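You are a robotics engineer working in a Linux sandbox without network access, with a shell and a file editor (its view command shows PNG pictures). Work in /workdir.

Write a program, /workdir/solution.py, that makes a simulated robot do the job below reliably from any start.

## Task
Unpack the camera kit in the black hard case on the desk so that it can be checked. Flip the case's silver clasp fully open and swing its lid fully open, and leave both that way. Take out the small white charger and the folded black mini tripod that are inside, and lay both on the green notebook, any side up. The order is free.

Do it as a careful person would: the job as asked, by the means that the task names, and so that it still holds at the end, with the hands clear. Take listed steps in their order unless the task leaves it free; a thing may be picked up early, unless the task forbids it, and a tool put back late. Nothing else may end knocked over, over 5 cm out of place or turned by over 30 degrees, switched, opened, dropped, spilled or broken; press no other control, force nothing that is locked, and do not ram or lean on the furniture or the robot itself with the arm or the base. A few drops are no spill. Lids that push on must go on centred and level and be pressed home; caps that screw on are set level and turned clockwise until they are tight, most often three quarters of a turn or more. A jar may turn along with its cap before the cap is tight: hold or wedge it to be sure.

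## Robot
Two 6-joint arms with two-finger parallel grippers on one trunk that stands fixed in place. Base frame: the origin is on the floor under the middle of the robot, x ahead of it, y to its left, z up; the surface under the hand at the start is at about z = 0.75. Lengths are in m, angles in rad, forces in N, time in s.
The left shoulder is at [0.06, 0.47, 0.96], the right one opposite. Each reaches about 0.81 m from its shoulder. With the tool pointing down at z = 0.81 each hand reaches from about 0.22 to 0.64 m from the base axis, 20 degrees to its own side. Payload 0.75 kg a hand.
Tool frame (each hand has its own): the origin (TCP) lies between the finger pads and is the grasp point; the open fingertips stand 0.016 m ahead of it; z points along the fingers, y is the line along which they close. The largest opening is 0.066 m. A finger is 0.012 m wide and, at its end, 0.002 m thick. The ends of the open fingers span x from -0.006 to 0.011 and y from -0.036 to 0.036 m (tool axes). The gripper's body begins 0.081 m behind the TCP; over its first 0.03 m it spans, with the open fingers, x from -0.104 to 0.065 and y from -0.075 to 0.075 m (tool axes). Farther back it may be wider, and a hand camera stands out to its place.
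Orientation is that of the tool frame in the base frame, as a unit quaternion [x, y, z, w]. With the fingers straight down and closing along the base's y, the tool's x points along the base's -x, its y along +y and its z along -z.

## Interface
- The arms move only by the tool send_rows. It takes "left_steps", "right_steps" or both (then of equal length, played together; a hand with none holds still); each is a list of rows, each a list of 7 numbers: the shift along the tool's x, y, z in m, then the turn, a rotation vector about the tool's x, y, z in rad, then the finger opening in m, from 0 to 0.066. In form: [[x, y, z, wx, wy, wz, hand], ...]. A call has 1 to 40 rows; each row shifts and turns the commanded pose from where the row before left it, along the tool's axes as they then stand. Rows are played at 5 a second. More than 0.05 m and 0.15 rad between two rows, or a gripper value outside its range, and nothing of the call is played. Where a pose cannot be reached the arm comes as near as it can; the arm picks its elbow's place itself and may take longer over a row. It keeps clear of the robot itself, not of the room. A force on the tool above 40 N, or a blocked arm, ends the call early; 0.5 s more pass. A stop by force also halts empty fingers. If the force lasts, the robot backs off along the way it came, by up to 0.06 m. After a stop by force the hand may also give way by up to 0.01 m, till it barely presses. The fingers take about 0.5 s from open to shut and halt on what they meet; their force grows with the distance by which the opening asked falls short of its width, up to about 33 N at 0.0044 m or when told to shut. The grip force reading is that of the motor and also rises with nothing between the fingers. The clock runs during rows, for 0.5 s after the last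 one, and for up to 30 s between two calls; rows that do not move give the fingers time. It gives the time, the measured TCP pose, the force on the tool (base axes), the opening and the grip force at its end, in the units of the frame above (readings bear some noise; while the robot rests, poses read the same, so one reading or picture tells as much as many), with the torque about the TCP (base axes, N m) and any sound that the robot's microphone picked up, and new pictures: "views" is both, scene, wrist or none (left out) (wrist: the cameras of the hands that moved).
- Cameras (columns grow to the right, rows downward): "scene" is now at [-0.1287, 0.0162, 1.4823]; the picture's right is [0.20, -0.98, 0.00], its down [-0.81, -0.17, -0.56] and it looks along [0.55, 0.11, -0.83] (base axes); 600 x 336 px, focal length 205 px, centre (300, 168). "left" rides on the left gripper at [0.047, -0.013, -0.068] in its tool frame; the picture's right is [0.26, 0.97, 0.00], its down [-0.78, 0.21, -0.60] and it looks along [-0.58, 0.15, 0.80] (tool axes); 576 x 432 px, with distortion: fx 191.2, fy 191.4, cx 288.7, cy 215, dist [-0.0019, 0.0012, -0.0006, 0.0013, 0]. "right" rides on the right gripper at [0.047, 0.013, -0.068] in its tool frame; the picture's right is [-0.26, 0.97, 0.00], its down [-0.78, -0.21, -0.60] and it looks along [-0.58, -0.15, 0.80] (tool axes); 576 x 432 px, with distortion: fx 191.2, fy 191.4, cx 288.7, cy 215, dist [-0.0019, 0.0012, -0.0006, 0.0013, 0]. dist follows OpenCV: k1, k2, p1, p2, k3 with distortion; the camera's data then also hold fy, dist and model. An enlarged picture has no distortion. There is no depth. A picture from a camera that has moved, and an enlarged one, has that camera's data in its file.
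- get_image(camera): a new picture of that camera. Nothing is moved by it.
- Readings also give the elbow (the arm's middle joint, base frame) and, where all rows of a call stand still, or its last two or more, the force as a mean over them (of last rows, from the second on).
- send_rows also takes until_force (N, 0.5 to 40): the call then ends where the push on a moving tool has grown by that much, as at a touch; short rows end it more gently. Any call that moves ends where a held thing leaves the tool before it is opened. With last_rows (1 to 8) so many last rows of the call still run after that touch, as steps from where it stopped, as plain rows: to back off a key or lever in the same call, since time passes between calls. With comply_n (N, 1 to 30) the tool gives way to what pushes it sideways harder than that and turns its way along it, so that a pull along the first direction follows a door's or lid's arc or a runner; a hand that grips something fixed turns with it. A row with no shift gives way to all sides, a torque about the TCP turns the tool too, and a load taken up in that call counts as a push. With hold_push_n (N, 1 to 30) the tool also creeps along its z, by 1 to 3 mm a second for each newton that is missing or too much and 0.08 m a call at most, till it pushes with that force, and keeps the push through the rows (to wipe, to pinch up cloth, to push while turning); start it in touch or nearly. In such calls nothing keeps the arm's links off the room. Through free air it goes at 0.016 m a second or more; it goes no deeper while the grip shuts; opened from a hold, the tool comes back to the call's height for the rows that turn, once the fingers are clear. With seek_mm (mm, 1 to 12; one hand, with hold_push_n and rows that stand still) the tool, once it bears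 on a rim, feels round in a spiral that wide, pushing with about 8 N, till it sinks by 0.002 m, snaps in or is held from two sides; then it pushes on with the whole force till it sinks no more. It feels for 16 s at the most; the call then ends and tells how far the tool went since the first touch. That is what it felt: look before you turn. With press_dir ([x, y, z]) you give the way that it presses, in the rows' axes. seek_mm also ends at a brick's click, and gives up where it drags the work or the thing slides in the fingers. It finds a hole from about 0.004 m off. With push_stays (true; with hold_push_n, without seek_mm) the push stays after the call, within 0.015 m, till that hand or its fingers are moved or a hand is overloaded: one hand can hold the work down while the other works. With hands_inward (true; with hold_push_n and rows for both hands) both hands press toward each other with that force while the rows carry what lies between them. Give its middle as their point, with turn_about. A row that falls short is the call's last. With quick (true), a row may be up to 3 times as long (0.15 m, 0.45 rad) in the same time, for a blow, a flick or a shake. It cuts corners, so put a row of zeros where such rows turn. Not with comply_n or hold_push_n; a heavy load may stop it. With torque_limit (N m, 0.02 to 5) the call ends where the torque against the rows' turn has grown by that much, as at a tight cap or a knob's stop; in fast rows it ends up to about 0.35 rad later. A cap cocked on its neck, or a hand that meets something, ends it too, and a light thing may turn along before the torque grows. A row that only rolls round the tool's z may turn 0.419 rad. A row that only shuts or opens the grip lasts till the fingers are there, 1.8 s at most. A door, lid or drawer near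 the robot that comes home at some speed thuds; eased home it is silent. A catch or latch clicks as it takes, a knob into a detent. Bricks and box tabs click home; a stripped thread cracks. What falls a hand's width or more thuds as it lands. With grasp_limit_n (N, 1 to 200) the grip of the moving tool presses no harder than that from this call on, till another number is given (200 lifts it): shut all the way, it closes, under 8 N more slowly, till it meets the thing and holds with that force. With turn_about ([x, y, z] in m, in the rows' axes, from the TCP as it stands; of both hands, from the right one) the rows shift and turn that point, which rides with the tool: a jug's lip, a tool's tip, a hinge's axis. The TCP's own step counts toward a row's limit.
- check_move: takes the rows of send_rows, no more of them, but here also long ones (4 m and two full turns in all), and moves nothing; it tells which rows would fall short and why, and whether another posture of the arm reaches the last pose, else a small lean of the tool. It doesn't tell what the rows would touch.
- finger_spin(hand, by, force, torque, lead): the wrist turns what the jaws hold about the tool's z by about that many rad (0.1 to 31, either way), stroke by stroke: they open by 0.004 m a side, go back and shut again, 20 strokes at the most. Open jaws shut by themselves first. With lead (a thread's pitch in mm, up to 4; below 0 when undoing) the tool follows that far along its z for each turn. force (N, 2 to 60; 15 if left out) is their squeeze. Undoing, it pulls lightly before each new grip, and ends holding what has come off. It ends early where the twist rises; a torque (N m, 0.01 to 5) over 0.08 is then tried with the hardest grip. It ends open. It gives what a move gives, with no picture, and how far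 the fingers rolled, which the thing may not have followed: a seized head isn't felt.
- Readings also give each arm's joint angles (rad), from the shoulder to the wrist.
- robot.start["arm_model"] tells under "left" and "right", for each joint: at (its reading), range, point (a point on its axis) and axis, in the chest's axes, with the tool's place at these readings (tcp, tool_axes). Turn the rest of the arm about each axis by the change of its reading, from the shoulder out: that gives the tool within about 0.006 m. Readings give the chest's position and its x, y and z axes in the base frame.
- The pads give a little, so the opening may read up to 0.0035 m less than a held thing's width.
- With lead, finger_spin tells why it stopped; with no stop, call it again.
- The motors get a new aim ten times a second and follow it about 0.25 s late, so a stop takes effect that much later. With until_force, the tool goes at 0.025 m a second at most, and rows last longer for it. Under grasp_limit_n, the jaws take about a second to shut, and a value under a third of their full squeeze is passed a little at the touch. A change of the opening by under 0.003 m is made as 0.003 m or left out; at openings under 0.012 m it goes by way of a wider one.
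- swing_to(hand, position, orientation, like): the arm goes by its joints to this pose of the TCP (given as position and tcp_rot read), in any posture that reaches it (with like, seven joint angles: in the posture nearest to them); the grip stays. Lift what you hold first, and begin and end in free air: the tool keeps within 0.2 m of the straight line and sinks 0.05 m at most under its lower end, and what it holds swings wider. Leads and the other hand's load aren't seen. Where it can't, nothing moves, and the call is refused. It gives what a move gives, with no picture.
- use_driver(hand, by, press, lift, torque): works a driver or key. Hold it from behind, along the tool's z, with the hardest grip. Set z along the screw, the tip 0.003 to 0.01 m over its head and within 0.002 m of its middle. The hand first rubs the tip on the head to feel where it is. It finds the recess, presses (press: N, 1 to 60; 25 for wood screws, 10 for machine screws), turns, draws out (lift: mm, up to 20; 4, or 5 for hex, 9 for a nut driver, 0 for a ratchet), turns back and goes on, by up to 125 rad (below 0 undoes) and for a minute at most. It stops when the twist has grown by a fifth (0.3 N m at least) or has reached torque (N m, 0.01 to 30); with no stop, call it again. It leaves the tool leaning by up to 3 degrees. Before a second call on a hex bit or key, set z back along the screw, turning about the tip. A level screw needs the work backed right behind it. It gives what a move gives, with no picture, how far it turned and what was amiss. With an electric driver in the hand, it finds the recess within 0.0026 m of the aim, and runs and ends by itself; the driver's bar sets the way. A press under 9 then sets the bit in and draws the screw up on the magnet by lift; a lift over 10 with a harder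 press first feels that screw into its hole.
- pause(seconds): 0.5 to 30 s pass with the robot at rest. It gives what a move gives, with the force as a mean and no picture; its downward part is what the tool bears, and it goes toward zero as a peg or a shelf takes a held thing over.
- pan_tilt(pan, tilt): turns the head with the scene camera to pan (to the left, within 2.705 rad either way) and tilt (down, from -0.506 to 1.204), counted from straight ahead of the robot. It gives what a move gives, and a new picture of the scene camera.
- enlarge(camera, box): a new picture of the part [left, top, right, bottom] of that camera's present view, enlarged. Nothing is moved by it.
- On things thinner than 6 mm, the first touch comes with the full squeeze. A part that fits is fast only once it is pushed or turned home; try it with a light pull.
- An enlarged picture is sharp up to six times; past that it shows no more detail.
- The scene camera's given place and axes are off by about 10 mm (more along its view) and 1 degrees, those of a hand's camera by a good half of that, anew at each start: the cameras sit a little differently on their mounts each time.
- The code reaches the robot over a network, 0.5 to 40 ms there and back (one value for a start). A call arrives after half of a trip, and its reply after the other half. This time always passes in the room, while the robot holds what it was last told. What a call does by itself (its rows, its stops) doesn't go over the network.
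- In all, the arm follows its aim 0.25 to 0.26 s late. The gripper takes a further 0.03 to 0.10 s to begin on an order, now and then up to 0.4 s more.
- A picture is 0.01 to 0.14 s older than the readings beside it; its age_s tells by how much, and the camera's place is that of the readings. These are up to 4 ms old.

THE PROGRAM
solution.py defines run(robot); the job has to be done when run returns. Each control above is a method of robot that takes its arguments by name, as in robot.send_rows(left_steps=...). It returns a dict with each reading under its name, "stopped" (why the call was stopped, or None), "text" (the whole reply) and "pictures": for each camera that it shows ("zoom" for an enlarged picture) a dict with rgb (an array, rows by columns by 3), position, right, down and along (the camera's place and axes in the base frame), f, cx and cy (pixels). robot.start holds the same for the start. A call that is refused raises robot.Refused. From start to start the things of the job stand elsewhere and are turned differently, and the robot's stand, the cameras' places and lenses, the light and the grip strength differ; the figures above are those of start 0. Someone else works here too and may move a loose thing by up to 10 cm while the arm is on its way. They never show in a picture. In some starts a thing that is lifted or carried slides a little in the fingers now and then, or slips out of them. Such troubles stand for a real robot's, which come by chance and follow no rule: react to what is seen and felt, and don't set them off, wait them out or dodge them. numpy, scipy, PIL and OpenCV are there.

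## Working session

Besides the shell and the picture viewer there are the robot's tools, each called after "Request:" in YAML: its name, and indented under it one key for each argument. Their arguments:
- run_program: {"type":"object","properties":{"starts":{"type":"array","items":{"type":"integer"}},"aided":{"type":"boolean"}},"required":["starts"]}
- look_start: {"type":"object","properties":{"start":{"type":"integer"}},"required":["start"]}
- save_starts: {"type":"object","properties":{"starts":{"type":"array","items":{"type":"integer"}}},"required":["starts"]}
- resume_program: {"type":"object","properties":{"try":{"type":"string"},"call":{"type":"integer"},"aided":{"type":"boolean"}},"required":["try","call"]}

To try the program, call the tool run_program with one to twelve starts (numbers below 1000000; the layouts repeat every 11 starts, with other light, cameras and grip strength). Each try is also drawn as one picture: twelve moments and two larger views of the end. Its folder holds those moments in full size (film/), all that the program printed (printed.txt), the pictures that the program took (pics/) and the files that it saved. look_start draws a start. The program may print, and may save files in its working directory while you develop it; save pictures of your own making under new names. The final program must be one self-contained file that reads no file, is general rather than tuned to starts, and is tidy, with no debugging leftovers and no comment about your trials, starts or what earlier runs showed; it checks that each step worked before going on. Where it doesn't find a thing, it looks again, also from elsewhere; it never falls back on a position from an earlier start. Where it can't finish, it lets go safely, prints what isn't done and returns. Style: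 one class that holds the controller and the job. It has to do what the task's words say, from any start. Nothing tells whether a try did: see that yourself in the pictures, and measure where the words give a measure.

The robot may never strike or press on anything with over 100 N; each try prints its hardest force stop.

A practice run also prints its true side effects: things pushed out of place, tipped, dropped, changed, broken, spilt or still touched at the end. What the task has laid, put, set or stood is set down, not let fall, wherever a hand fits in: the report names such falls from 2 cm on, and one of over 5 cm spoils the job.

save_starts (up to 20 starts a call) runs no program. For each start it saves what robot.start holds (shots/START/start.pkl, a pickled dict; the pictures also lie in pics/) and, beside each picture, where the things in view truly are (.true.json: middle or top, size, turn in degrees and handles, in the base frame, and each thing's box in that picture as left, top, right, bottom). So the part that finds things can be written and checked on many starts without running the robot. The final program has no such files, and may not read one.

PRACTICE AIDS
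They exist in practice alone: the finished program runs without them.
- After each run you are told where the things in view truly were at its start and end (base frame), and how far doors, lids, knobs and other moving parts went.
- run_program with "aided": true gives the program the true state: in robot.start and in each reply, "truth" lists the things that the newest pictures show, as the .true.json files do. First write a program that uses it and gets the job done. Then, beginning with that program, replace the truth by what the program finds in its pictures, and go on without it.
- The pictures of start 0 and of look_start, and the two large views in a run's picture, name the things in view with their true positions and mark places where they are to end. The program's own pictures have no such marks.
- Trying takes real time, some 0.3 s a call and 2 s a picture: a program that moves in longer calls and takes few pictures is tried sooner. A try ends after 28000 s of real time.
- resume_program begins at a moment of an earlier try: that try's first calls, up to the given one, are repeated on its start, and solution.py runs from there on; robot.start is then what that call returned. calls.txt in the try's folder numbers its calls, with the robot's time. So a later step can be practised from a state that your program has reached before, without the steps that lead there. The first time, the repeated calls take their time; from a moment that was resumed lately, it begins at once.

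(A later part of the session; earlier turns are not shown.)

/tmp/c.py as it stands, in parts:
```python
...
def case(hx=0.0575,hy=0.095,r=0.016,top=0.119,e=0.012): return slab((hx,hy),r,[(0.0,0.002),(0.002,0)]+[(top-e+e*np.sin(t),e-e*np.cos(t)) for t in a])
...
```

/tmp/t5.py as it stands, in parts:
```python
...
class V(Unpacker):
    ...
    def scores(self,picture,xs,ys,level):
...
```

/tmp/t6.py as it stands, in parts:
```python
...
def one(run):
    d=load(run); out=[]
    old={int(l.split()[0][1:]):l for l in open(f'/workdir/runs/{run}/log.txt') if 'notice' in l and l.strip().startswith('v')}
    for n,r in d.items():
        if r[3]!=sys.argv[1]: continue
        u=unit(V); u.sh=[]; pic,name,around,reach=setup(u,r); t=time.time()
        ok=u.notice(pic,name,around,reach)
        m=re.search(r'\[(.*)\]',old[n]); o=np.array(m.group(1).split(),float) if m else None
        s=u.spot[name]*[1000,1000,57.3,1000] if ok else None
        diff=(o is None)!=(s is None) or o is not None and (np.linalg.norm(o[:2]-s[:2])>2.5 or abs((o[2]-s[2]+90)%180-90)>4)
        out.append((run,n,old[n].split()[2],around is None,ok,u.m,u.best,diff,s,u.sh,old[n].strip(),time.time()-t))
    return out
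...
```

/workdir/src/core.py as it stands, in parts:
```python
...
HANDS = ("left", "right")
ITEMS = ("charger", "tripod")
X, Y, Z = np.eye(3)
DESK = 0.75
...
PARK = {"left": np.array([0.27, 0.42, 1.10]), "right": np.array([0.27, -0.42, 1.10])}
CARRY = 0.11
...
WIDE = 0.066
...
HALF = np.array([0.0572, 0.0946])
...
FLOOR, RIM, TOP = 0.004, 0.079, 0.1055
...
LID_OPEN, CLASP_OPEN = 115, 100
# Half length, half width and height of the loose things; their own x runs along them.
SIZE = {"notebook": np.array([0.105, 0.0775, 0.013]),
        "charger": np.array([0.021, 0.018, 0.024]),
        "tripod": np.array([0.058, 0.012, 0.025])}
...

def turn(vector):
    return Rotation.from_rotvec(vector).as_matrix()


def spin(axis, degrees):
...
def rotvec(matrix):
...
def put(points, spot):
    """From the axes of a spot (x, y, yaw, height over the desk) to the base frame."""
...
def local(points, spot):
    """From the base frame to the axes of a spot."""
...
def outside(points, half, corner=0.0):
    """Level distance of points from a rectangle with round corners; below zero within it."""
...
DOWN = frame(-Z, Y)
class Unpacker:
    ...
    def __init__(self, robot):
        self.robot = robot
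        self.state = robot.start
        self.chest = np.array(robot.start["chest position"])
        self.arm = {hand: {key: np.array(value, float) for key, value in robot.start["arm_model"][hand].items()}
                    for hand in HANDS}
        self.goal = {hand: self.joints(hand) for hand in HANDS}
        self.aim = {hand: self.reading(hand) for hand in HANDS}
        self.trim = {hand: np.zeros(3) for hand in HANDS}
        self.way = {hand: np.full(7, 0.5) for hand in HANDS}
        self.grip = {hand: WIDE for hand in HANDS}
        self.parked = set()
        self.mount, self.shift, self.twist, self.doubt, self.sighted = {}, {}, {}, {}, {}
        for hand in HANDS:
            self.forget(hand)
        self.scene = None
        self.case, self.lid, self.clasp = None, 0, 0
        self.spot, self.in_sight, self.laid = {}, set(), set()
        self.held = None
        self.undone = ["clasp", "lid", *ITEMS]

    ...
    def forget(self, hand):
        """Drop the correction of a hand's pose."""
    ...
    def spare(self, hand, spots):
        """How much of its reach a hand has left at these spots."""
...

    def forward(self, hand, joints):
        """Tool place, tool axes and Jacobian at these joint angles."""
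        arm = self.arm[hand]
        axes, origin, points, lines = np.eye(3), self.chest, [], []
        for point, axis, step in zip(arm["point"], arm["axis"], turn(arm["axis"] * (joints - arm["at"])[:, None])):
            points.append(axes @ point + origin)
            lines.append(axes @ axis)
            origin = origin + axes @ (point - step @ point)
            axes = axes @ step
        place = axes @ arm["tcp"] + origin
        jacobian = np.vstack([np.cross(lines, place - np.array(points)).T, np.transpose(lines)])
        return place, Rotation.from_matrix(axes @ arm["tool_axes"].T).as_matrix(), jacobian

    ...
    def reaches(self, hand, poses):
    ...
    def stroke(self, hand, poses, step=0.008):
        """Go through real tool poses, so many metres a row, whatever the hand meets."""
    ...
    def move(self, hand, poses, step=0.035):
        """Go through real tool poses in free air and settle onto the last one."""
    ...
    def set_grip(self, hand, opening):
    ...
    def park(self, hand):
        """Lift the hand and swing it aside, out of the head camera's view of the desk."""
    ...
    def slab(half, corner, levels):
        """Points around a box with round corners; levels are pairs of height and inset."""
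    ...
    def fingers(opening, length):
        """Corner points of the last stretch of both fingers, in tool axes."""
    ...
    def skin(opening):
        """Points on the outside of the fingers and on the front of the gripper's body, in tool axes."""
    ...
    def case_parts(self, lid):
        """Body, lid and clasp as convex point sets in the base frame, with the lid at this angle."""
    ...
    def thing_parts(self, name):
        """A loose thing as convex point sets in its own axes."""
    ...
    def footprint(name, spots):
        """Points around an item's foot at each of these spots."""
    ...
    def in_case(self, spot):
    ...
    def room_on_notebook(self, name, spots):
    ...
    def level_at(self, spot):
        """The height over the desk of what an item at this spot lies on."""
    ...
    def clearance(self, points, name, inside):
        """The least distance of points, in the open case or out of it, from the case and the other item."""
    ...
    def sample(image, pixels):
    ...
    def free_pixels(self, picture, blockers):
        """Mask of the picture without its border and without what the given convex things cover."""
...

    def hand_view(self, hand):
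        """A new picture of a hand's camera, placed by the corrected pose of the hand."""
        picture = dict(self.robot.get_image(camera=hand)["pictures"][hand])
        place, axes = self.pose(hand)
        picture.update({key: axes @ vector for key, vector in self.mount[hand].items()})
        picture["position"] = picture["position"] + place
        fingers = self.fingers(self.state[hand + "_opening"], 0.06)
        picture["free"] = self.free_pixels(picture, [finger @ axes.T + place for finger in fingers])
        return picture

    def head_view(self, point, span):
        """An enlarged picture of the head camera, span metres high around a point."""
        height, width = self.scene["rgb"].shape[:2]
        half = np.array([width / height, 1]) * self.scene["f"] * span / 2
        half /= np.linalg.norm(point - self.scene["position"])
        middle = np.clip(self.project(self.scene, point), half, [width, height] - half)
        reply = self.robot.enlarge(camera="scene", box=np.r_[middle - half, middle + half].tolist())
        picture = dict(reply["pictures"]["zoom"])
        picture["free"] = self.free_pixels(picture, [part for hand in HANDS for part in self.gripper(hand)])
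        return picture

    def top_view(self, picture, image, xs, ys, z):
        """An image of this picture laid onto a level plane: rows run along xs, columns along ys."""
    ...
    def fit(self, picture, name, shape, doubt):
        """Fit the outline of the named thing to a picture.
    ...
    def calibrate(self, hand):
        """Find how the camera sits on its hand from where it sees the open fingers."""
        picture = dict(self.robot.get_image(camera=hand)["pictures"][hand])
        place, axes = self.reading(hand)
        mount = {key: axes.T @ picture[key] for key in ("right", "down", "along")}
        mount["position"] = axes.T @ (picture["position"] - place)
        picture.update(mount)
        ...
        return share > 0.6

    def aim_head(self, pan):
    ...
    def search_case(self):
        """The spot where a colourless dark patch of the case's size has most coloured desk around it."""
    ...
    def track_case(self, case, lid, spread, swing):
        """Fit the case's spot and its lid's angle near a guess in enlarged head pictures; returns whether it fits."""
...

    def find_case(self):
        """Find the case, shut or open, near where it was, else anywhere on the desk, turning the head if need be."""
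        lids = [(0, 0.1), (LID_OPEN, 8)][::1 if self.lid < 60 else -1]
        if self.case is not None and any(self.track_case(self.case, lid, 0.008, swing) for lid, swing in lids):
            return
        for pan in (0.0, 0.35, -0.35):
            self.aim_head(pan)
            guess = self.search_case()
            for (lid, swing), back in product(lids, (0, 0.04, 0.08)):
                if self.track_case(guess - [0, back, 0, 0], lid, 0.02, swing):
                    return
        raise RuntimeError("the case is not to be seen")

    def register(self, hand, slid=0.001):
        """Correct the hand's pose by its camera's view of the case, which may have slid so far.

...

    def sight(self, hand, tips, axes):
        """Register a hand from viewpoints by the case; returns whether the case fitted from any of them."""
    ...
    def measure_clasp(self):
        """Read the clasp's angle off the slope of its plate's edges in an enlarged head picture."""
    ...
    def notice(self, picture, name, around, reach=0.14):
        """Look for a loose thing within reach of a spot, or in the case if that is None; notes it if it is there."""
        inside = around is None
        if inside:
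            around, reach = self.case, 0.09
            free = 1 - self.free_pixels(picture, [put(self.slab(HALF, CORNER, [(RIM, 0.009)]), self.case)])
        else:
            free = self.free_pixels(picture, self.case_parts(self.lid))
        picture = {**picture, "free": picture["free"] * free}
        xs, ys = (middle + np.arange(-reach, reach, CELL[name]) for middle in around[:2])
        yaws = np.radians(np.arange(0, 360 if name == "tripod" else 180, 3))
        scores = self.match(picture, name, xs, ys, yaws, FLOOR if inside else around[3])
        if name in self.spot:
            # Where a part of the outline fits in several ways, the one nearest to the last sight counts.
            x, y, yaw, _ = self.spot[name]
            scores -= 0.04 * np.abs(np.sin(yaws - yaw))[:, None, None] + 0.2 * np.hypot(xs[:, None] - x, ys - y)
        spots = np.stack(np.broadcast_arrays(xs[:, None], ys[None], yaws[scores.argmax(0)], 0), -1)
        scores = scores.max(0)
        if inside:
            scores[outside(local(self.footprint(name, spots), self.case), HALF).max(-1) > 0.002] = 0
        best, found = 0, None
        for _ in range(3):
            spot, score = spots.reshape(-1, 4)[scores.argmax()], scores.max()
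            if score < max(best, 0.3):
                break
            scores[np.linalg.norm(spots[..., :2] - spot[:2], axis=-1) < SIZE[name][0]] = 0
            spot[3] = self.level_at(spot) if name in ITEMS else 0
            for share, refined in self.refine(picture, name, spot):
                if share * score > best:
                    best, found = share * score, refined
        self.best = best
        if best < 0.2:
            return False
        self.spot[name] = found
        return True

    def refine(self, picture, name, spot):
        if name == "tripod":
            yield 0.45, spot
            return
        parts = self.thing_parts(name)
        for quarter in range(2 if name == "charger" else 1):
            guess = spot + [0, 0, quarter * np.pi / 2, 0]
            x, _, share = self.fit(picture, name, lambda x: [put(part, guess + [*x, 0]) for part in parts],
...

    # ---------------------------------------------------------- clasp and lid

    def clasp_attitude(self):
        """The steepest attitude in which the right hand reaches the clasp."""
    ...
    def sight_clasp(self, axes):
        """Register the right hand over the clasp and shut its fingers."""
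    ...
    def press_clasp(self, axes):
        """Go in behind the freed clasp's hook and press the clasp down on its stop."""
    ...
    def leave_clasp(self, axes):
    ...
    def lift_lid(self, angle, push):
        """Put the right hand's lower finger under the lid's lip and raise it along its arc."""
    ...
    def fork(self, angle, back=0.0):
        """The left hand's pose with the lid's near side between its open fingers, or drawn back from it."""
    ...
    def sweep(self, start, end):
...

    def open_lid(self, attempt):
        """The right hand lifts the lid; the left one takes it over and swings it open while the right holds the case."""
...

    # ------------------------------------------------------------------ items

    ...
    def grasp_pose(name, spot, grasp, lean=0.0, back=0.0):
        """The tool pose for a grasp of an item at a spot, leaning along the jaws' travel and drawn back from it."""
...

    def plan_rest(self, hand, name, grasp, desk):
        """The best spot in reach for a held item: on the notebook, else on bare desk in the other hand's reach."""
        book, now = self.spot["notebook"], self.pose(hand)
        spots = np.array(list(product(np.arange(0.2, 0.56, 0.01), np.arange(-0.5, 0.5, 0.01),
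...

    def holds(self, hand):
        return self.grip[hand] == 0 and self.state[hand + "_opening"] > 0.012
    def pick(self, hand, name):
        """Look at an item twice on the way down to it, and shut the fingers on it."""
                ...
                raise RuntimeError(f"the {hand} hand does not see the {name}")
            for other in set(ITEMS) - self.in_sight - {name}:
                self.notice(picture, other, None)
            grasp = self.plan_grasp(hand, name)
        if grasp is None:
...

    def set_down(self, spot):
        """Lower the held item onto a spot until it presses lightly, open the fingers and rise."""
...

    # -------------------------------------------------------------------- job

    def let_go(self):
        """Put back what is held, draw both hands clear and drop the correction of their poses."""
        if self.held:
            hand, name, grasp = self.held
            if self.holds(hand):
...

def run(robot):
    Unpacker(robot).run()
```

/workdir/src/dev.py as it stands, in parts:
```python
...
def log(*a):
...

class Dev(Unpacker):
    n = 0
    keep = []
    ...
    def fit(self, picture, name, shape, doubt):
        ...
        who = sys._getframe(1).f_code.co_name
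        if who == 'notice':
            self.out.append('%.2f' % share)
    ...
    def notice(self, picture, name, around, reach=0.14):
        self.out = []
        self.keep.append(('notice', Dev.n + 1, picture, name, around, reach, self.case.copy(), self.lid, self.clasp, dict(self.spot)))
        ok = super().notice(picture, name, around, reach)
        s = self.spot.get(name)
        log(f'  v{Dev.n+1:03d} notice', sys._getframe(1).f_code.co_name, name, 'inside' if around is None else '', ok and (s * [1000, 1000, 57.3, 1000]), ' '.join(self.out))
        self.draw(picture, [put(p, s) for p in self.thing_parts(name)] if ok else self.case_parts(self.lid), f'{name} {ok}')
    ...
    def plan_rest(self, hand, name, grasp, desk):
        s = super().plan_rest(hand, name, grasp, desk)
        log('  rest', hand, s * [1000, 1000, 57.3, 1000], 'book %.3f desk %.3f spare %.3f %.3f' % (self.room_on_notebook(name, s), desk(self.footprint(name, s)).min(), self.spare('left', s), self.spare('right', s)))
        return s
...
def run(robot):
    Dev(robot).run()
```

View /workdir/viz/m.png

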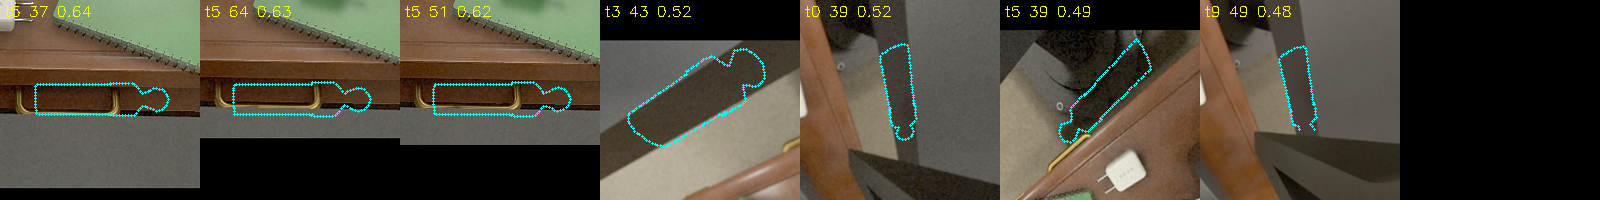

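```bash
cd /workdir; python - <<'EOF'
s=open('src/core.py').read()
def swap(a,b,new):
    global s
    i=s.index(a); j=s.index(b,i)
    s=s[:i]+new+s[j:]
def rep(a,b):
    global s
    assert s.count(a)==1,(s.count(a),a)
    s=s.replace(a,b)

rep('np.array([0.105, 0.0775, 0.013])','np.array([0.105, 0.074, 0.013])')
swap('RING = ','\n\ndef turn','''RING = -0.0135  # Where the bright ring sits between the tripod's head and its legs.
SEAT = np.array([0.05, 0.028])  # The first item lies this far off the notebook's middle, to leave room for the second.

# The grid on which each loose thing is searched, and the least score at which it counts as found.
CELL = {"notebook": 0.004, "charger": 0.004, "tripod": 0.00125}
LEAST = {"notebook": 0.35, "charger": 0.33, "tripod": 0.44}
''')
rep('''        self.scene = None
''','''        self.scene, self.front = None, 0.0
''')

swap('    def hand_view','    def head_view','''    def hand_view(self, hand):
        """A new picture of a hand's camera, placed by the corrected pose of the hand."""
        picture = dict(self.robot.get_image(camera=hand)["pictures"][hand])
        place, axes = self.pose(hand)
        picture.update({key: axes @ vector for key, vector in self.mount[hand].items()})
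        picture["position"] = picture["position"] + place
        blockers = self.fingers(self.state[hand + "_opening"], 0.06)
        if self.held:
            _, name, grasp = self.held
            grasp_place, grasp_axes = self.grasp_pose(name, np.zeros(4), grasp)
            box = self.slab(SIZE[name][:2] + 0.005, 0.003, [(DESK - 0.003, 0), (DESK + SIZE[name][2] + 0.003, 0)])
            blockers.append((box - grasp_place) @ grasp_axes)
        picture["free"] = self.free_pixels(picture, [part @ axes.T + place for part in blockers])
        return picture

''')

rep('''        """Find how the camera sits on its hand from where it sees the open fingers."""
''','''        """Find how the camera sits on its hand from where it sees the open fingers; returns whether they fitted."""
''')

swap('    def find_case','    def register','''    def find_case(self):
        """Find the case and its lid's angle near where it was, else anywhere, turning the head if need be."""
        lids = [(0, 0.1), (LID_OPEN, 8)][::1 if self.lid < 60 else -1] + [(85, 10), (50, 12), (15, 8)]
        if self.case is not None and any(self.track_case(self.case, lid, 0.008, swing) for lid, swing in lids[:2]):
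            return
        for pan in (0.0, 0.35, -0.35):
            self.aim_head(pan)
            guess = self.search_case()
            for (lid, swing), back in product(lids, (0, 0.04, 0.08)):
                if self.track_case(guess - [0, back * (lid > 60), 0, 0], lid, 0.02, swing):
                    return
        raise RuntimeError("the case is not to be seen")

''')

swap('    def register','    def sight','''    def register(self, hand, slid=0.001, name="case"):
        """Correct the hand's pose by its camera's view of the case or the notebook, which may have slid so far.

        Returns the picture and whether the thing fitted.
        """
        picture, parts = self.hand_view(hand), self.case_parts(self.lid)
        if name != "case":
            picture["free"] = picture["free"] * self.free_pixels(picture, parts)
            parts = [put(part, self.spot[name]) for part in self.thing_parts(name)]
        place, axes = self.pose(hand)
        before, before_axes = self.sighted[hand]
        change = np.linalg.norm(rotvec(axes @ before_axes.T)) + np.linalg.norm(place - before)
        drift = min(change, 0.7) * np.array([0.009] * 3 + [0.06] * 3) + [slid, slid, 0.001, 0.005, 0.005, 5 * slid]
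        x, doubt, share = self.fit(picture, name, lambda x: [(part - place - x[:3]) @ turn(x[3:]) + place
                                                             for part in parts],
                                   self.doubt[hand] + np.diag(drift ** 2))
        if share < 0.5:
            return picture, False
        self.shift[hand], self.twist[hand] = self.shift[hand] + x[:3], turn(x[3:]) @ self.twist[hand]
        self.doubt[hand], self.sighted[hand] = doubt, self.pose(hand)
        picture.update({key: turn(x[3:]) @ picture[key] for key in ("right", "down", "along")})
        picture["position"] = place + x[:3] + turn(x[3:]) @ (picture["position"] - place)
        return picture, True

''')

swap('        if inside:\n            scores[outside','    # ---------------------------------------------------------- clasp and lid','''        if inside:
            scores[outside(local(self.footprint(name, spots), self.case), HALF).max(-1) > 0.002] = 0
        scores[xs < self.front] = 0
        found = []
        for _ in range(3):
            spot, score = spots.reshape(-1, 4)[scores.argmax()], scores.max()
            if score < max([LEAST[name]] + [merit for merit, _ in found]):
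                break
            scores[np.linalg.norm(spots[..., :2] - spot[:2], axis=-1) < SIZE[name][0]] = 0
            spot[3] = self.level_at(spot) if name in ITEMS else 0
            if name == "tripod":
                found.append((score, spot))
                break
            for quarter in range(2 if name == "charger" else 1):
                refined, share = self.refine(picture, name, spot + [0, 0, quarter * np.pi / 2, 0])
                found.append((share * score, refined))
        merit, spot = max(found, key=lambda entry: entry[0], default=(0, None))
        if merit >= LEAST[name]:
            self.spot[name] = spot
        return merit >= LEAST[name]

    def refine(self, picture, name, spot):
        """Fit a loose thing near a spot, leaving its apparent size free; returns the spot and the confirmed share."""
        parts, ray = self.thing_parts(name), put([0, 0, 0], spot) - picture["position"]
        x, _, share = self.fit(picture, name, lambda x: [put(part, spot + [*x[:3], 0]) + x[3] * ray for part in parts],
                               np.diag([0.004, 0.004, 0.06, 0.02]) ** 2)
        return spot + [*x[:3], 0], share

    def spy(self, name, around, reach=0.14):
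        """Look for a loose thing around a spot with the head camera; returns whether it is there."""
        return self.notice(self.head_view(put([0, 0, 0], around), 2 * reach + SIZE[name][0]), name, around, reach)

    def find_notebook(self):
        """Find the notebook near where it was, else anywhere in reach, turning the head if need be."""
        if "notebook" in self.spot and self.spy("notebook", self.spot["notebook"]):
            return
        for pan in (0.0, -0.35, 0.35):
            self.aim_head(pan)
            if any(self.spy("notebook", np.array([0.38, y, 0, 0]), 0.2) for y in (-0.22, 0.1, -0.5, 0.4)):
                return
        raise RuntimeError("the notebook is not to be seen")

    def map_desk(self):
        """Note the desk's front edge; returns a function that tells how far points are from all but bare desk top."""
        picture = self.head_view(np.array([0.35, 0, DESK]), 0.5)
        xs, ys = np.arange(0.1, 0.6, 0.004), np.arange(-0.4, 0.4, 0.004)
        red, green, _ = np.moveaxis(self.top_view(picture, picture["rgb"], xs, ys, DESK), 2, 0)
        wood = red > 1.12 * green + 3
        bare = cv2.medianBlur((wood & (red > 0.62 * np.median(red[wood]))).astype(np.uint8), 3)
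        self.front = xs[np.argmax(bare.mean(1) > 0.4)]
        room = distance_transform_edt(np.pad(bare[1:-1, 1:-1], 1)) * 0.004
        return lambda points: self.sample(room, (points[..., 1::-1] - [ys[0], xs[0]]) / 0.004)

    def hunt(self, name):
        """Look for an item with a hand's camera: in the case and around it, then around where it was last."""
        for around in (self.case, self.spot.get(name, self.spot["notebook"])):
            hand = self.nearer(around)
            self.park(OTHER[hand])
            for offset in ([0.01, -0.01, 0.21], [-0.04, 0.02, 0.17], [0.08, 0, 0.2]):
                pose = np.array([*around[:2], DESK]) + offset, DOWN
                if not self.reaches(hand, [pose]):
                    continue
                self.move(hand, [pose])
                picture, fitted = self.register(hand, slid=0.008)
                if fitted and self.notice(picture, name, None) or self.notice(picture, name, around, 0.2):
                    return
        raise RuntimeError(f"the {name} is not to be seen")

''')
rep('''ITEMS = (''','''OTHER = {"left": "right", "right": "left"}
ITEMS = (''')
rep('''    def forward(self''','''    def nearer(self, spot):
        return max(HANDS, key=lambda hand: self.spare(hand, spot))

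    def forward(self''')

swap('    def open_lid','    # ------------------------------------------------------------------ items','''    def take_lid(self):
        """Bring the left hand's fork over the side of the raised lid."""
        place, axes = self.fork(self.lid, back=0.085)
        self.move("left", [(place + [0, 0.06, 0.13], axes), (place, axes)])
        self.stroke("left", [self.fork(self.lid)], step=0.012)

    def open_lid(self, attempt):
        """The right hand lifts the lid; the left one takes it and swings it open while the right holds the case."""
        if not self.sight("left", [[0, 0, 0.2], [-0.03, 0, 0.16]] if self.lid < 15 else [[-0.1, -0.05, 0.3]], DOWN):
            raise RuntimeError("the left hand does not see the case")
        self.park("left")
        if self.lid < 15:
            self.lift_lid(33, push=0.001 + 0.002 * attempt)
            if not self.track_case(self.case, 28, 0.008, 8) or self.lid < 20:
                raise RuntimeError("the lid did not come up")
            self.take_lid()
            self.stroke("left", self.sweep(self.lid, 52), step=0.01)
            self.lid = 52
            place, axes = self.pose("right")
            self.stroke("right", [(place - 0.08 * turn(Z * self.case[2]) @ Y, axes)], step=0.035)
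        else:
            self.take_lid()
        start = max(self.lid, 72)
        self.stroke("left", self.sweep(self.lid, start), step=0.01)
        self.lid = max(self.lid, 66)
        axes = self.clasp_attitude()
        self.sight_clasp(axes)
        self.press_clasp(axes)
        self.stroke("left", self.sweep(start, min(119 + 3 * attempt, 125)))
        self.lid = LID_OPEN
        self.stroke("left", [self.fork(LID_OPEN), self.fork(LID_OPEN, back=0.1)], step=0.012)
        self.leave_clasp(axes)

''')

swap('    def plan_rest','    def holds','''    def plan_rest(self, desk):
        """The best spot in reach for the held item: on the notebook, or on bare desk in the other hand's reach."""
        hand, name, grasp = self.held
        book, now = self.spot["notebook"], self.pose(hand)
        spots = np.array(list(product(np.arange(0.2, 0.56, 0.01), np.arange(-0.6, 0.6, 0.01),
                                      np.radians(np.arange(0, 360, 15)), [0.0])))
        spots = spots[self.spare(hand, spots) > -0.02]
        feet = self.footprint(name, spots)
        beside = outside(local(feet, book), SIZE["notebook"])
        on_book = beside.max(-1) < 0
        spots[on_book, 3] = SIZE["notebook"][2]
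        support = np.where(on_book, -beside.max(-1), np.minimum(desk(feet).min(-1), beside.min(-1)))
        rooms = [support, self.spare(hand, spots) + 0.02, self.clearance(feet, name, False) - 0.004]
        heading = np.arctan2(-now[1][0, 1], now[1][1, 1]) - grasp["quarter"] * np.pi / 2
        cost = 0.02 * (1 - np.cos(spots[:, 2] - heading)) + 0.1 * np.linalg.norm(spots[:, :2] - now[0][:2], axis=1)
        other_spare = self.spare(OTHER[hand], spots)
        if hand != self.nearer(book):
            stays = on_book & bool(self.laid)
            rooms.append(np.where(stays, 1, other_spare + 0.03))
            cost += 0.3 * ~stays
        else:
            cost[~on_book] = np.inf
            if not self.laid:
                seat = np.abs(local(feet.mean(1), book)[:, :2])
                cost += 8 * np.maximum(SEAT - seat, 0).sum(1) + 3 * np.maximum(other_spare + 0.08, 0)
        cost += np.exp(-np.maximum(rooms, 0) / 0.012).sum(0)
        cost[np.min(rooms, axis=0) < 0.005] = np.inf
        for index in np.argsort(cost)[:min(np.isfinite(cost).sum(), 2000)]:
            place, axes = self.grasp_pose(name, spots[index], grasp)
            if (self.clearance(self.skin(0.05) @ axes.T + place, name, False) > 0.006
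                    and self.reaches(hand, [(place + (CARRY + 0.01) * Z, axes), (place - 0.01 * Z, axes)])):
                return spots[index]
        raise RuntimeError(f"there is no room for the {name}")

''')
rep('''            for other in set(ITEMS) - self.in_sight - {name}:
                self.notice(picture, other, None)
''','''            for other in set(ITEMS) - self.in_sight - {name} if inside else ():
                self.notice(picture, other, None)
''')

swap('    def set_down','    # -------------------------------------------------------------------- job','''    def carry(self, spot):
        """Bring the held item over a spot, high enough to clear the case."""
        hand, name, grasp = self.held
        place, axes = self.grasp_pose(name, spot, grasp)
        self.move(hand, [(place + CARRY * Z, axes)], step=0.02)
        if not self.holds(hand):
            raise RuntimeError(f"the {name} slipped out")

    def set_down(self, spot):
        """Lower the held item onto a spot until it presses lightly, open the fingers and rise."""
        hand, name, grasp = self.held
        place, axes = self.grasp_pose(name, spot, grasp)
        self.move(hand, [(place + 0.02 * Z, axes)], step=0.012)
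        self.stroke(hand, [(place - 0.005 * Z, axes)], step=0.004)
        if not self.holds(hand):
            raise RuntimeError(f"the {name} slipped out")
        self.set_grip(hand, min(self.state[hand + "_opening"] + 0.014, WIDE))
        self.held, self.spot[name] = None, spot
        self.stroke(hand, [self.grasp_pose(name, spot, grasp, back=0.03), (place + 0.1 * Z, axes)], step=0.012)

    def notebook_moved(self):
        """Look again at the notebook and at what is on it; returns whether any of them is somewhere else."""
        before = dict(self.spot)
        for name in ("notebook", *self.laid):
            self.spy(name, self.spot[name])
        return any(np.linalg.norm(self.spot[name][:2] - spot[:2]) > 0.008
                   or abs(np.sin(self.spot[name][2] - spot[2])) * SIZE[name][0] > 0.012 for name, spot in before.items())

    def unpack(self, name):
        """Take an item from where it is to the notebook, or to where the other hand can take it on."""
        desk = self.map_desk()
        if name not in self.in_sight:
            self.hunt(name)
        hand = self.nearer(self.spot["notebook"])
        if self.spare(hand, self.spot[name]) < (0.02 if self.in_case(self.spot[name]) else -0.04):
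            hand = OTHER[hand]
        self.park(OTHER[hand])
        grasp = self.pick(hand, name)
        if abs(grasp["lean"]) > 6 and self.in_case(self.spot[name]):
            # A grasp along a wall is shallow, so it only serves to bring the item to the middle.
            self.set_down(np.array([*self.case[:2], self.spot[name][2], FLOOR]))
            grasp = self.pick(hand, name)
        self.stroke(hand, [self.grasp_pose(name, self.spot[name], grasp, grasp["lean"], back=0.03)], step=0.006)
        self.carry(self.spot[name])
        for _ in range(3):
            rest = self.plan_rest(desk)
            self.carry(rest)
            if not self.notebook_moved():
                break
        if rest[3] > 0:
            self.register(hand, 0.012, "notebook")
        self.set_down(rest)
        if rest[3] > 0 and (self.laid or hand == self.nearer(self.spot["notebook"])):
            self.laid.add(name)

''')

swap('    def let_go','\n\ndef run(robot)','''    def attempt(self, action, *arguments):
        """Carry out an action; returns whether it went through, and prints why if not."""
        try:
            action(*arguments)
        except (RuntimeError, self.robot.Refused) as trouble:
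            print(f"{action.__name__}: {trouble}")
            return False
        return True

    def put_back(self):
        """Set the held item down where it was taken from; if it has left the fingers, note where it fell."""
        hand, name, grasp = self.held
        place, axes = self.pose(hand)
        if not self.holds(hand):
            self.held, self.spot[name] = None, np.array([*place[:2], 0, 0])
            return
        home = self.grasp_pose(name, self.spot[name], grasp)[0]
        if np.linalg.norm((home - place)[:2]) > 0.03:
            self.stroke(hand, [(np.r_[place[:2], home[2] + CARRY], axes)], step=0.015)
            self.carry(self.spot[name])
        self.set_down(self.spot[name])

    def draw_back(self, hand):
        place, axes = self.pose(hand)
        if place[2] < 1.03:
            self.stroke(hand, [(place - 0.09 * axes[:, 2], axes)], step=0.015)

    def let_go(self):
        """After a trouble: put back what is held, draw both hands clear and drop the correction of their poses."""
        for _ in range(4):
            if self.held:
                self.attempt(self.put_back)
        self.held = None
        for hand in HANDS:
            if hand not in self.parked:
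                self.attempt(self.draw_back, hand)
                self.forget(hand)

    def prepare(self, hand):
        """Park a hand and calibrate its camera, against another background if need be."""
        self.park(hand)
        for yaw in (0, 40, -40):
            if yaw:
                self.move(hand, [(PARK[hand], spin(Z, yaw) @ DOWN)])
            if self.calibrate(hand):
                return
        raise RuntimeError(f"the {hand} camera does not see its fingers")

    def inspect(self):
        """With both hands clear, look at everything and note what is left to do."""
        for hand in HANDS:
            self.park(hand)
        self.find_case()
        self.measure_clasp()
        self.find_notebook()
        self.in_sight = {name for name in ITEMS if name in self.spot and self.spot[name][3] != FLOOR
                         and self.spy(name, self.spot[name])}
        self.laid -= {name for name in self.in_sight if self.room_on_notebook(name, self.spot[name]) < 0}
        done = {"clasp": self.clasp >= CLASP_OPEN - 12, "lid": self.lid >= LID_OPEN - 7,
                **{name: name in self.laid & self.in_sight for name in ITEMS}}
        self.undone = [step for step in done if not done[step]]

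    def work(self):
        """Do the first step that is undone and ready, until none is left or each has had its tries."""
        for hand in HANDS:
            self.prepare(hand)
        tries = dict.fromkeys(TRIES, 0)
        while True:
            self.inspect()
            ready = {"clasp": True, "lid": self.clasp > 60, **dict.fromkeys(ITEMS, self.lid > 100)}
            step = next((step for step in self.undone if ready[step] and tries[step] < TRIES[step]), None)
            if step is None:
                return
            action = {"clasp": self.open_clasp, "lid": self.open_lid}.get(step, self.unpack)
            if not self.attempt(action, step if step in ITEMS else tries[step]):
                self.let_go()
            tries[step] += 1

    def run(self):
        for _ in range(3):
            if self.attempt(self.work):
                break
            self.let_go()
        print("not done: " + ", ".join(self.undone) if self.undone else "done")
''')
rep('''X, Y, Z = np.eye(3)''','''TRIES = {"clasp": 5, "lid": 5, "charger": 10, "tripod": 10}
X, Y, Z = np.eye(3)''')
open('src/core.py','w').write(s)

d=open('src/dev.py').read()
d=d.replace("if who == 'notice':","if who == 'refine':")
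d=d.replace('''    def register(self, hand, slid=0.001):
        p = super().register(hand, slid)''','''    def register(self, hand, slid=0.001, name='case'):
        p = super().register(hand, slid, name)''')
d=d.replace('''    def plan_rest(self, hand, name, grasp, desk):
        s = super().plan_rest(hand, name, grasp, desk)
''','''    def plan_rest(self, desk):
        hand, name, grasp = self.held
        s = super().plan_rest(desk)
''')
d=d.replace("'book %.3f desk","'front %.3f' % self.front, 'book %.3f desk")
d=d.replace('''    def let_go(self):
        log('TROUBLE', traceback.format_exc()[-400:])
        super().let_go()
''','''    def attempt(self, action, *arguments):
        def logged(*a):
            try:
                action(*a)
            except Exception as e:
                log('TROUBLE', action.__name__, repr(e)[:200], [f.name for f in traceback.extract_tb(e.__traceback__)][1:])
                raise
        logged.__name__ = action.__name__
        return super().attempt(logged, *arguments)
''')
d=d.replace('''class Dev(Unpacker):
''','''class Tap:
    def __init__(self, robot):
        self.r, self.truth = robot, None

    def __getattr__(self, k):
        v = getattr(self.r, k)
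        if k not in ('get_image', 'enlarge'):
            return v

        def call(**a):
            reply = v(**a)
            self.truth = reply.get('truth')
            return reply
        return call


class Dev(Unpacker):
''').replace("Dev(robot).run()","Dev(Tap(robot)).run()").replace("dict(self.spot)))","dict(self.spot), self.robot.truth))")
d=d.replace("sys._getframe(1).f_code.co_name, name, 'inside'","sys._getframe(1 + (sys._getframe(1).f_code.co_name == 'spy')).f_code.co_name, name, 'inside'")
open('src/dev.py','w').write(d)
EOF
cat src/core.py src/dev.py > solution.py; python -c "import ast;ast.parse(open('solution.py').read())"; sed -i 's/,u.best,/,0,/' /tmp/t6.py; python /tmp/t6.py notebook | grep -v check_; python /tmp/t6.py charger | head -5
```

```text
('find_notebook', False) 111 found 111 m [0.5, 0.69, 0.88] best [0.0, 0.0, 0.0] t 0.20
016_start0 5 [ 329.4 -313.     1.9    0. ] m0.79 [1.0] | find_notebook notebook  [ 329.4 -309.5    1.9    0. ] m1.00 0.71
016_start0 12 [ 329.5 -313.     1.9    0. ] m0.86 [1.0] | find_notebook notebook  [ 329.5 -309.4    1.9    0. ] m1.00 0.71
016_start0 23 [ 329.5 -313.1    1.9    0. ] m0.86 [1.0] | find_notebook notebook  [ 329.4 -309.5    1.9    0. ] m1.00 0.71
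016_start0 36 [ 329.5 -313.1    1.9    0. ] m0.86 [1.0] | find_notebook notebook  [ 329.5 -309.4    1.9    0. ] m1.00 0.70
016_start0 48 [ 329.2 -313.1    1.9    0. ] m0.84 [1.0] | find_notebook notebook  [ 329.2 -309.5    1.9    0. ] m1.00 0.71
016_start0 65 [ 329.3 -313.1    1.9    0. ] m0.85 [1.0] | find_notebook notebook  [ 329.2 -309.4    1.9    0. ] m1.00 0.71
016_start0 81 [ 329.3 -313.     1.9    0. ] m0.79 [1.0] | find_notebook notebook  [ 329.3 -309.4    1.9    0. ] m1.00 0.71
017_start1 5 [ 306.1 -209.4   68.5    0. ] m0.89 [0.99] | find_notebook notebook  [ 310.1 -210.8   68.5    0. ] m1.00 0.68
017_start1 12 [ 306.  -209.6   68.5    0. ] m0.94 [0.96] | find_notebook notebook  [ 310.1 -210.9   68.5    0. ] m0.99 0.68
017_start1 23 [ 306.2 -209.6   68.4    0. ] m0.94 [0.96] | find_notebook notebook  [ 310.2 -210.9   68.6    0. ] m0.99 0.68
017_start1 35 [ 306.3 -209.6   68.5    0. ] m0.94 [0.97] | find_notebook notebook  [ 310.2 -211.    68.5    0. ] m0.99 0.69
017_start1 50 [ 305.8 -209.6   68.5    0. ] m0.94 [0.99] | find_notebook notebook  [ 310.1 -210.9   68.5    0. ] m0.99 0.68
017_start1 62 [ 306.1 -209.6   68.4    0. ] m0.94 [0.98] | find_notebook notebook  [ 310.2 -210.8   68.6    0. ] m0.99 0.68
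017_start1 75 [ 306.1 -209.6   68.5    0. ] m0.94 [0.98] | find_notebook notebook  [ 310.3 -210.8   68.6    0. ] m0.99 0.69
017_start1 83 [ 305.9 -209.7   68.6    0. ] m0.94 [0.99] | find_notebook notebook  [ 310.1 -210.9   68.6    0. ] m0.99 0.68
017_start1 94 [ 306.1 -209.5   68.4    0. ] m0.94 [0.97] | find_notebook notebook  [ 310.3 -210.9   68.6    0. ] m0.99 0.68
017_start1 110 [ 306.3 -209.7   68.5    0. ] m0.95 [0.97] | find_notebook notebook  [ 310.2 -210.9   68.5    0. ] m0.99 0.68
017_start1 126 [ 306.5 -209.5   68.4    0. ] m0.91 [0.94] | find_notebook notebook  [ 310.4 -210.7   68.6    0. ] m1.00 0.68
017_start2 5 [ 387.  -305.5   83.     0. ] m0.97 [0.97] | find_notebook notebook  [ 392.9 -304.1   83.     0. ] m1.00 0.47
017_start2 12 [ 387.1 -305.3   82.9    0. ] m0.96 [0.97] | find_notebook notebook  [ 392.6 -303.8   82.9    0. ] m1.00 0.48
017_start2 23 [ 387.  -305.4   83.     0. ] m0.97 [0.97] | find_notebook notebook  [ 392.7 -304.    82.9    0. ] m1.00 0.47
017_start2 36 [ 387.  -305.3   83.1    0. ] m0.97 [0.97] | find_notebook notebook  [ 392.8 -303.9   83.     0. ] m1.00 0.47
017_start2 49 [ 387.1 -305.4   83.1    0. ] m0.95 [0.98] | find_notebook notebook  [ 392.8 -303.9   83.     0. ] m1.00 0.48
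017_start2 62 [ 387.  -305.4   83.     0. ] m0.97 [0.98] | find_notebook notebook  [ 392.7 -303.9   82.9    0. ] m1.00 0.47
017_start2 72 [ 387.  -305.3   83.     0. ] m0.96 [0.97] | find_notebook notebook  [ 392.8 -303.7   82.9    0. ] m1.00 0.47
017_start2 84 [ 387.  -305.4   83.     0. ] m0.97 [0.96] | find_notebook notebook  [ 392.6 -303.7   82.9    0. ] m1.00 0.47
017_start2 97 [ 387.1 -305.2   83.1    0. ] m0.95 [0.96] | find_notebook notebook  [ 392.8 -303.8   83.     0. ] m1.00 0.48
017_start3 5 [ 356.1 -174.4  145.5    0. ] m0.91 [0.77] | find_notebook notebook  [ 357.8 -171.5  145.6    0. ] m1.00 0.50
017_start3 12 [ 354.5 -174.2  145.6    0. ] m0.91 [0.95] | find_notebook notebook  [ 357.7 -171.5  145.6    0. ] m1.00 0.50
017_start3 23 [ 356.1 -174.3  145.5    0. ] m0.90 [0.77] | find_notebook notebook  [ 357.8 -171.5  145.6    0. ] m1.00 0.50
017_start3 37 [ 356.1 -174.4  145.6    0. ] m0.93 [0.77] | find_notebook notebook  [ 357.7 -171.6  145.6    0. ] m1.00 0.50
017_start3 50 [ 356.2 -174.4  145.5    0. ] m0.93 [0.77] | find_notebook notebook  [ 357.8 -171.5  145.5    0. ] m1.00 0.50
017_start3 65 [ 353.6 -174.3  145.6    0. ] m0.90 [0.76] | find_notebook notebook  [ 357.7 -171.4  145.6    0. ] m1.00 0.50
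017_start3 75 [ 356.1 -174.3  145.5    0. ] m0.90 [0.77] | find_notebook notebook  [ 357.8 -171.5  145.6    0. ] m1.00 0.50
017_start3 91 [ 353.6 -174.3  145.6    0. ] m0.90 [0.76] | find_notebook notebook  [ 357.7 -171.4  145.6    0. ] m1.00 0.50
017_start3 109 [ 356.1 -174.2  145.6    0. ] m0.90 [0.77] | find_notebook notebook  [ 357.8 -171.4  145.6    0. ] m1.00 0.50
017_start3 123 [ 355.8 -174.2  145.5    0. ] m0.93 [0.77] | find_notebook notebook  [ 357.5 -171.4  145.6    0. ] m1.00 0.50
017_start4 5 [ 381.  -268.4  130.4    0. ] m0.51 [1.0] | find_notebook notebook  [ 379.4 -265.7  130.5    0. ] m0.93 0.77
017_start4 12 [ 381.  -268.4  130.4    0. ] m0.51 [0.99] | find_notebook notebook  [ 379.4 -265.6  130.5    0. ] m0.94 0.77
017_start4 23 [ 381.  -268.4  130.4    0. ] m0.51 [0.99] | find_notebook notebook  [ 379.4 -265.6  130.5    0. ] m0.94 0.76
017_start4 36 [ 381.  -268.4  130.4    0. ] m0.51 [0.99] | find_notebook notebook  [ 379.4 -265.6  130.5    0. ] m0.94 0.77
017_start4 49 [ 381.6 -268.8  130.5    0. ] m0.51 [0.99] | find_notebook notebook  [ 379.4 -265.5  130.5    0. ] m0.93 0.77
017_start4 62 [ 380.9 -268.3  130.4    0. ] m0.51 [0.99] | find_notebook notebook  [ 379.4 -265.5  130.5    0. ] m0.94 0.77
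017_start4 75 [ 380.9 -268.3  130.4    0. ] m0.51 [0.99] | find_notebook notebook  [ 379.4 -265.5  130.5    0. ] m0.94 0.77
017_start4 88 [ 380.9 -268.3  130.4    0. ] m0.51 [0.99] | find_notebook notebook  [ 379.4 -265.5  130.5    0. ] m0.94 0.77
017_start4 96 [ 380.9 -268.3  130.4    0. ] m0.51 [0.99] | find_notebook notebook  [ 379.4 -265.5  130.5    0. ] m0.94 0.77
017_start4 111 [ 380.9 -268.4  130.4    0. ] m0.51 [0.99] | find_notebook notebook  [ 379.4 -265.5  130.5    0. ] m0.94 0.76
017_start4 125 [ 381.8 -268.8  130.5    0. ] m0.50 [0.98] | find_notebook notebook  [ 379.4 -265.5  130.5    0. ] m0.93 0.77
017_start5 5 [ 347.1 -188.3   67.9    0. ] m0.91 [0.81] | find_notebook notebook  [ 355.  -187.7   67.9    0. ] m1.00 0.37
017_start5 12 [ 346.9 -188.1   67.9    0. ] m0.90 [0.73] | find_notebook notebook  [ 357.6 -188.7   68.4    0. ] m1.00 0.45
017_start5 23 [ 347.  -188.1   67.9    0. ] m0.93 [0.75] | find_notebook notebook  [ 357.4 -188.6   68.5    0. ] m1.00 0.44
017_start5 36 [ 346.9 -188.1   67.9    0. ] m0.92 [0.72] | find_notebook notebook  [ 357.1 -188.5   68.4    0. ] m1.00 0.45
017_start5 50 [ 347.1 -188.1   67.9    0. ] m0.93 [0.77] | find_notebook notebook  [ 357.5 -188.4   68.6    0. ] m1.00 0.45
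017_start5 63 [ 347. -188.   68.    0.] m0.92 [0.75] | find_notebook notebook  [ 357.8 -188.6   68.2    0. ] m1.00 0.46
017_start5 78 [ 347.  -188.1   67.9    0. ] m0.88 [0.73] | find_notebook notebook  [ 354.7 -195.    68.2    0. ] m1.00 0.46
017_start5 92 [ 347.  -188.1   67.9    0. ] m0.88 [0.71] | find_notebook notebook  [ 354.1 -194.9   67.7    0. ] m0.99 0.38
017_start6 5 [ 308.8 -170.6  100.7    0. ] m0.82 [0.96] | find_notebook notebook  [ 312.  -170.   100.7    0. ] m0.98 0.65
017_start6 12 [ 308.8 -170.5  100.7    0. ] m0.82 [0.97] | find_notebook notebook  [ 312.1 -170.   100.6    0. ] m0.98 0.67
017_start6 23 [ 308.8 -170.6  100.7    0. ] m0.81 [0.96] | find_notebook notebook  [ 312.  -170.1  100.7    0. ] m0.98 0.66
017_start6 36 [ 308.8 -170.5  100.7    0. ] m0.82 [0.97] | find_notebook notebook  [ 312.1 -170.   100.6    0. ] m0.98 0.67
017_start6 49 [ 308.9 -170.5  100.6    0. ] m0.82 [0.96] | find_notebook notebook  [ 312.1 -169.8  100.6    0. ] m0.98 0.66
017_start6 62 [ 308.9 -170.4  100.6    0. ] m0.81 [0.96] | find_notebook notebook  [ 312.2 -169.9  100.6    0. ] m0.98 0.67
017_start6 77 [ 308.8 -170.5  100.7    0. ] m0.81 [0.96] | find_notebook notebook  [ 312.1 -169.9  100.7    0. ] m0.98 0.67
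017_start6 89 [ 308.2 -169.2  100.6    0. ] m0.81 [0.96] | find_notebook notebook  [ 311.5 -168.7  100.5    0. ] m0.97 0.66
017_start8 5 [ 343.1 -291.9   41.     0. ] m0.91 [0.78] | find_notebook notebook  [ 348.7 -298.2   40.7    0. ] m1.00 0.63
017_start8 12 [ 343.  -291.9   41.     0. ] m0.94 [0.79] | find_notebook notebook  [ 340.6 -288.9   40.8    0. ] m1.00 0.65
017_start8 23 [ 343.  -291.9   41.     0. ] m0.95 [0.78] | find_notebook notebook  [ 340.7 -288.9   40.9    0. ] m1.00 0.65
017_start8 36 [ 343. -292.   41.    0.] m0.95 [0.77] | find_notebook notebook  [ 340.6 -288.9   40.9    0. ] m1.00 0.65
017_start8 48 [ 342.4 -291.5   41.3    0. ] m0.95 [0.8] | find_notebook notebook  [ 340.  -288.4   41.2    0. ] m1.00 0.65
017_start8 65 [ 342.3 -291.4   41.3    0. ] m0.96 [0.79] | find_notebook notebook  [ 339.9 -288.4   41.1    0. ] m1.00 0.65
017_start8 79 [ 341.9 -291.8   41.3    0. ] m0.94 [0.79] | find_notebook notebook  [ 347.7 -298.2   41.1    0. ] m1.00 0.63
017_start10 5 [290.1 -84.1 100.7   0. ] m0.91 [0.83] | find_notebook notebook  [286.6 -84.8 100.6   0. ] m0.94 0.66
017_start10 12 [290.1 -84.1 100.8   0. ] m0.89 [0.86] | find_notebook notebook  [286.8 -85.1 100.6   0. ] m0.94 0.66
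017_start10 23 [290.1 -84.1 100.8   0. ] m0.90 [0.86] | find_notebook notebook  [286.6 -84.2 100.5   0. ] m0.94 0.66
017_start10 36 [290.3 -84.2 100.8   0. ] m0.85 [0.86] | find_notebook notebook  [286.6 -85.2 100.6   0. ] m0.95 0.66
017_start10 52 [290.2 -84.1 100.7   0. ] m0.89 [0.86] | find_notebook notebook  [286.8 -85.3 100.5   0. ] m0.94 0.66
017_start10 62 [290.1 -84.1 100.8   0. ] m0.89 [0.86] | find_notebook notebook  [286.8 -85.3 100.5   0. ] m0.95 0.66
017_start10 73 [290.1 -84.1 100.7   0. ] m0.89 [0.86] | find_notebook notebook  [286.8 -85.3 100.5   0. ] m0.94 0.66
017_start10 83 [290.2 -84.1 100.8   0. ] m0.89 [0.86] | find_notebook notebook  [286.8 -85.3 100.5   0. ] m0.95 0.66
017_start10 93 [290.  -84.1 100.7   0. ] m0.89 [0.86] | find_notebook notebook  [286.8 -85.2 100.5   0. ] m0.94 0.66
017_start10 101 [290.1 -84.1 100.7   0. ] m0.89 [0.86] | find_notebook notebook  [286.7 -84.9 100.6   0. ] m0.94 0.66
017_start10 117 [290.  -84.1 100.8   0. ] m0.90 [0.85] | find_notebook notebook  [286.6 -84.4 100.6   0. ] m0.94 0.66
017_start10 128 [290.  -84.1 100.7   0. ] m0.89 [0.86] | find_notebook notebook  [286.7 -84.6 100.6   0. ] m0.94 0.66
('check_notebook', False) 25 found 23 m [0.53, 0.62, 0.99] best [0.0, 0.0, 0.0] t 0.15
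('hunt', True) 12 found 12 m [0.98, 0.98, 0.98] best [0.0, 0.0, 0.0] t 0.14
('inspect', False) 76 found 75 m [0.91, 0.97, 0.98] best [0.0, 0.0, 0.0] t 0.20
('pick', False) 20 found 20 m [0.98, 0.98, 0.99] best [0.0, 0.0, 0.0] t 0.16
('pick', True) 24 found 24 m [0.98, 0.98, 0.98] best [0.0, 0.0, 0.0] t 0.14
```

```bash
cd /workdir; python - <<'EOF'
s=open('src/core.py').read()
s=s.replace('CELL = {"notebook": 0.004','CELL = {"notebook": 0.007').replace("np.diag([0.004, 0.004, 0.06, 0.02])","np.diag([CELL[name], CELL[name], 0.06, 0.02])")
open('src/core.py','w').write(s)
EOF
cat src/core.py src/dev.py > solution.py; python /tmp/t6.py notebook | head -2
cat > tools/sum.py <<'EOF'
import sys,re,glob,numpy as np
for d in sorted(glob.glob(f'/workdir/runs/{sys.argv[1]}_start*'),key=lambda d:int(d.split('start')[1])):
    L=open(d+'/log.txt').read().split('\n')
    F=[(np.linalg.norm(eval(m.group(1))),l.split()[1]) for l in L for m in [re.search(r' F (\[.*?\])',l)] if m]
    ins=[l for l in L if l.startswith('inspect')]
    low=[l.split()[0]+':'+l.split()[1][:3]+l.split()[-1] for l in L if re.search(r'v\d+ (register|track_case|calibrate).*share (0\.[0-5]\d)',l)]
    miss=[l.split()[0]+':'+l.split()[2]+':'+l.split()[3][:4] for l in L if ' notice ' in l and 'False' in l]
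    print(d.split('/')[-1],len(ins),'maxF %.0f %s'%max(F),ins[-1][8:] if ins else '','\n   low',' '.join(low),'| miss',' '.join(miss))
    for l in L:
        if l.startswith('TROUBLE') or 'Error' in l: print('    ',l[:230])
EOF
```

```text
('check_notebook', False) 63 found 34 m [0.41, 0.46, 0.57] best [0.0, 0.0, 0.0] t 0.11
('find_notebook', False) 111 found 111 m [0.67, 0.84, 0.94] best [0.0, 0.0, 0.0] t 0.14
```

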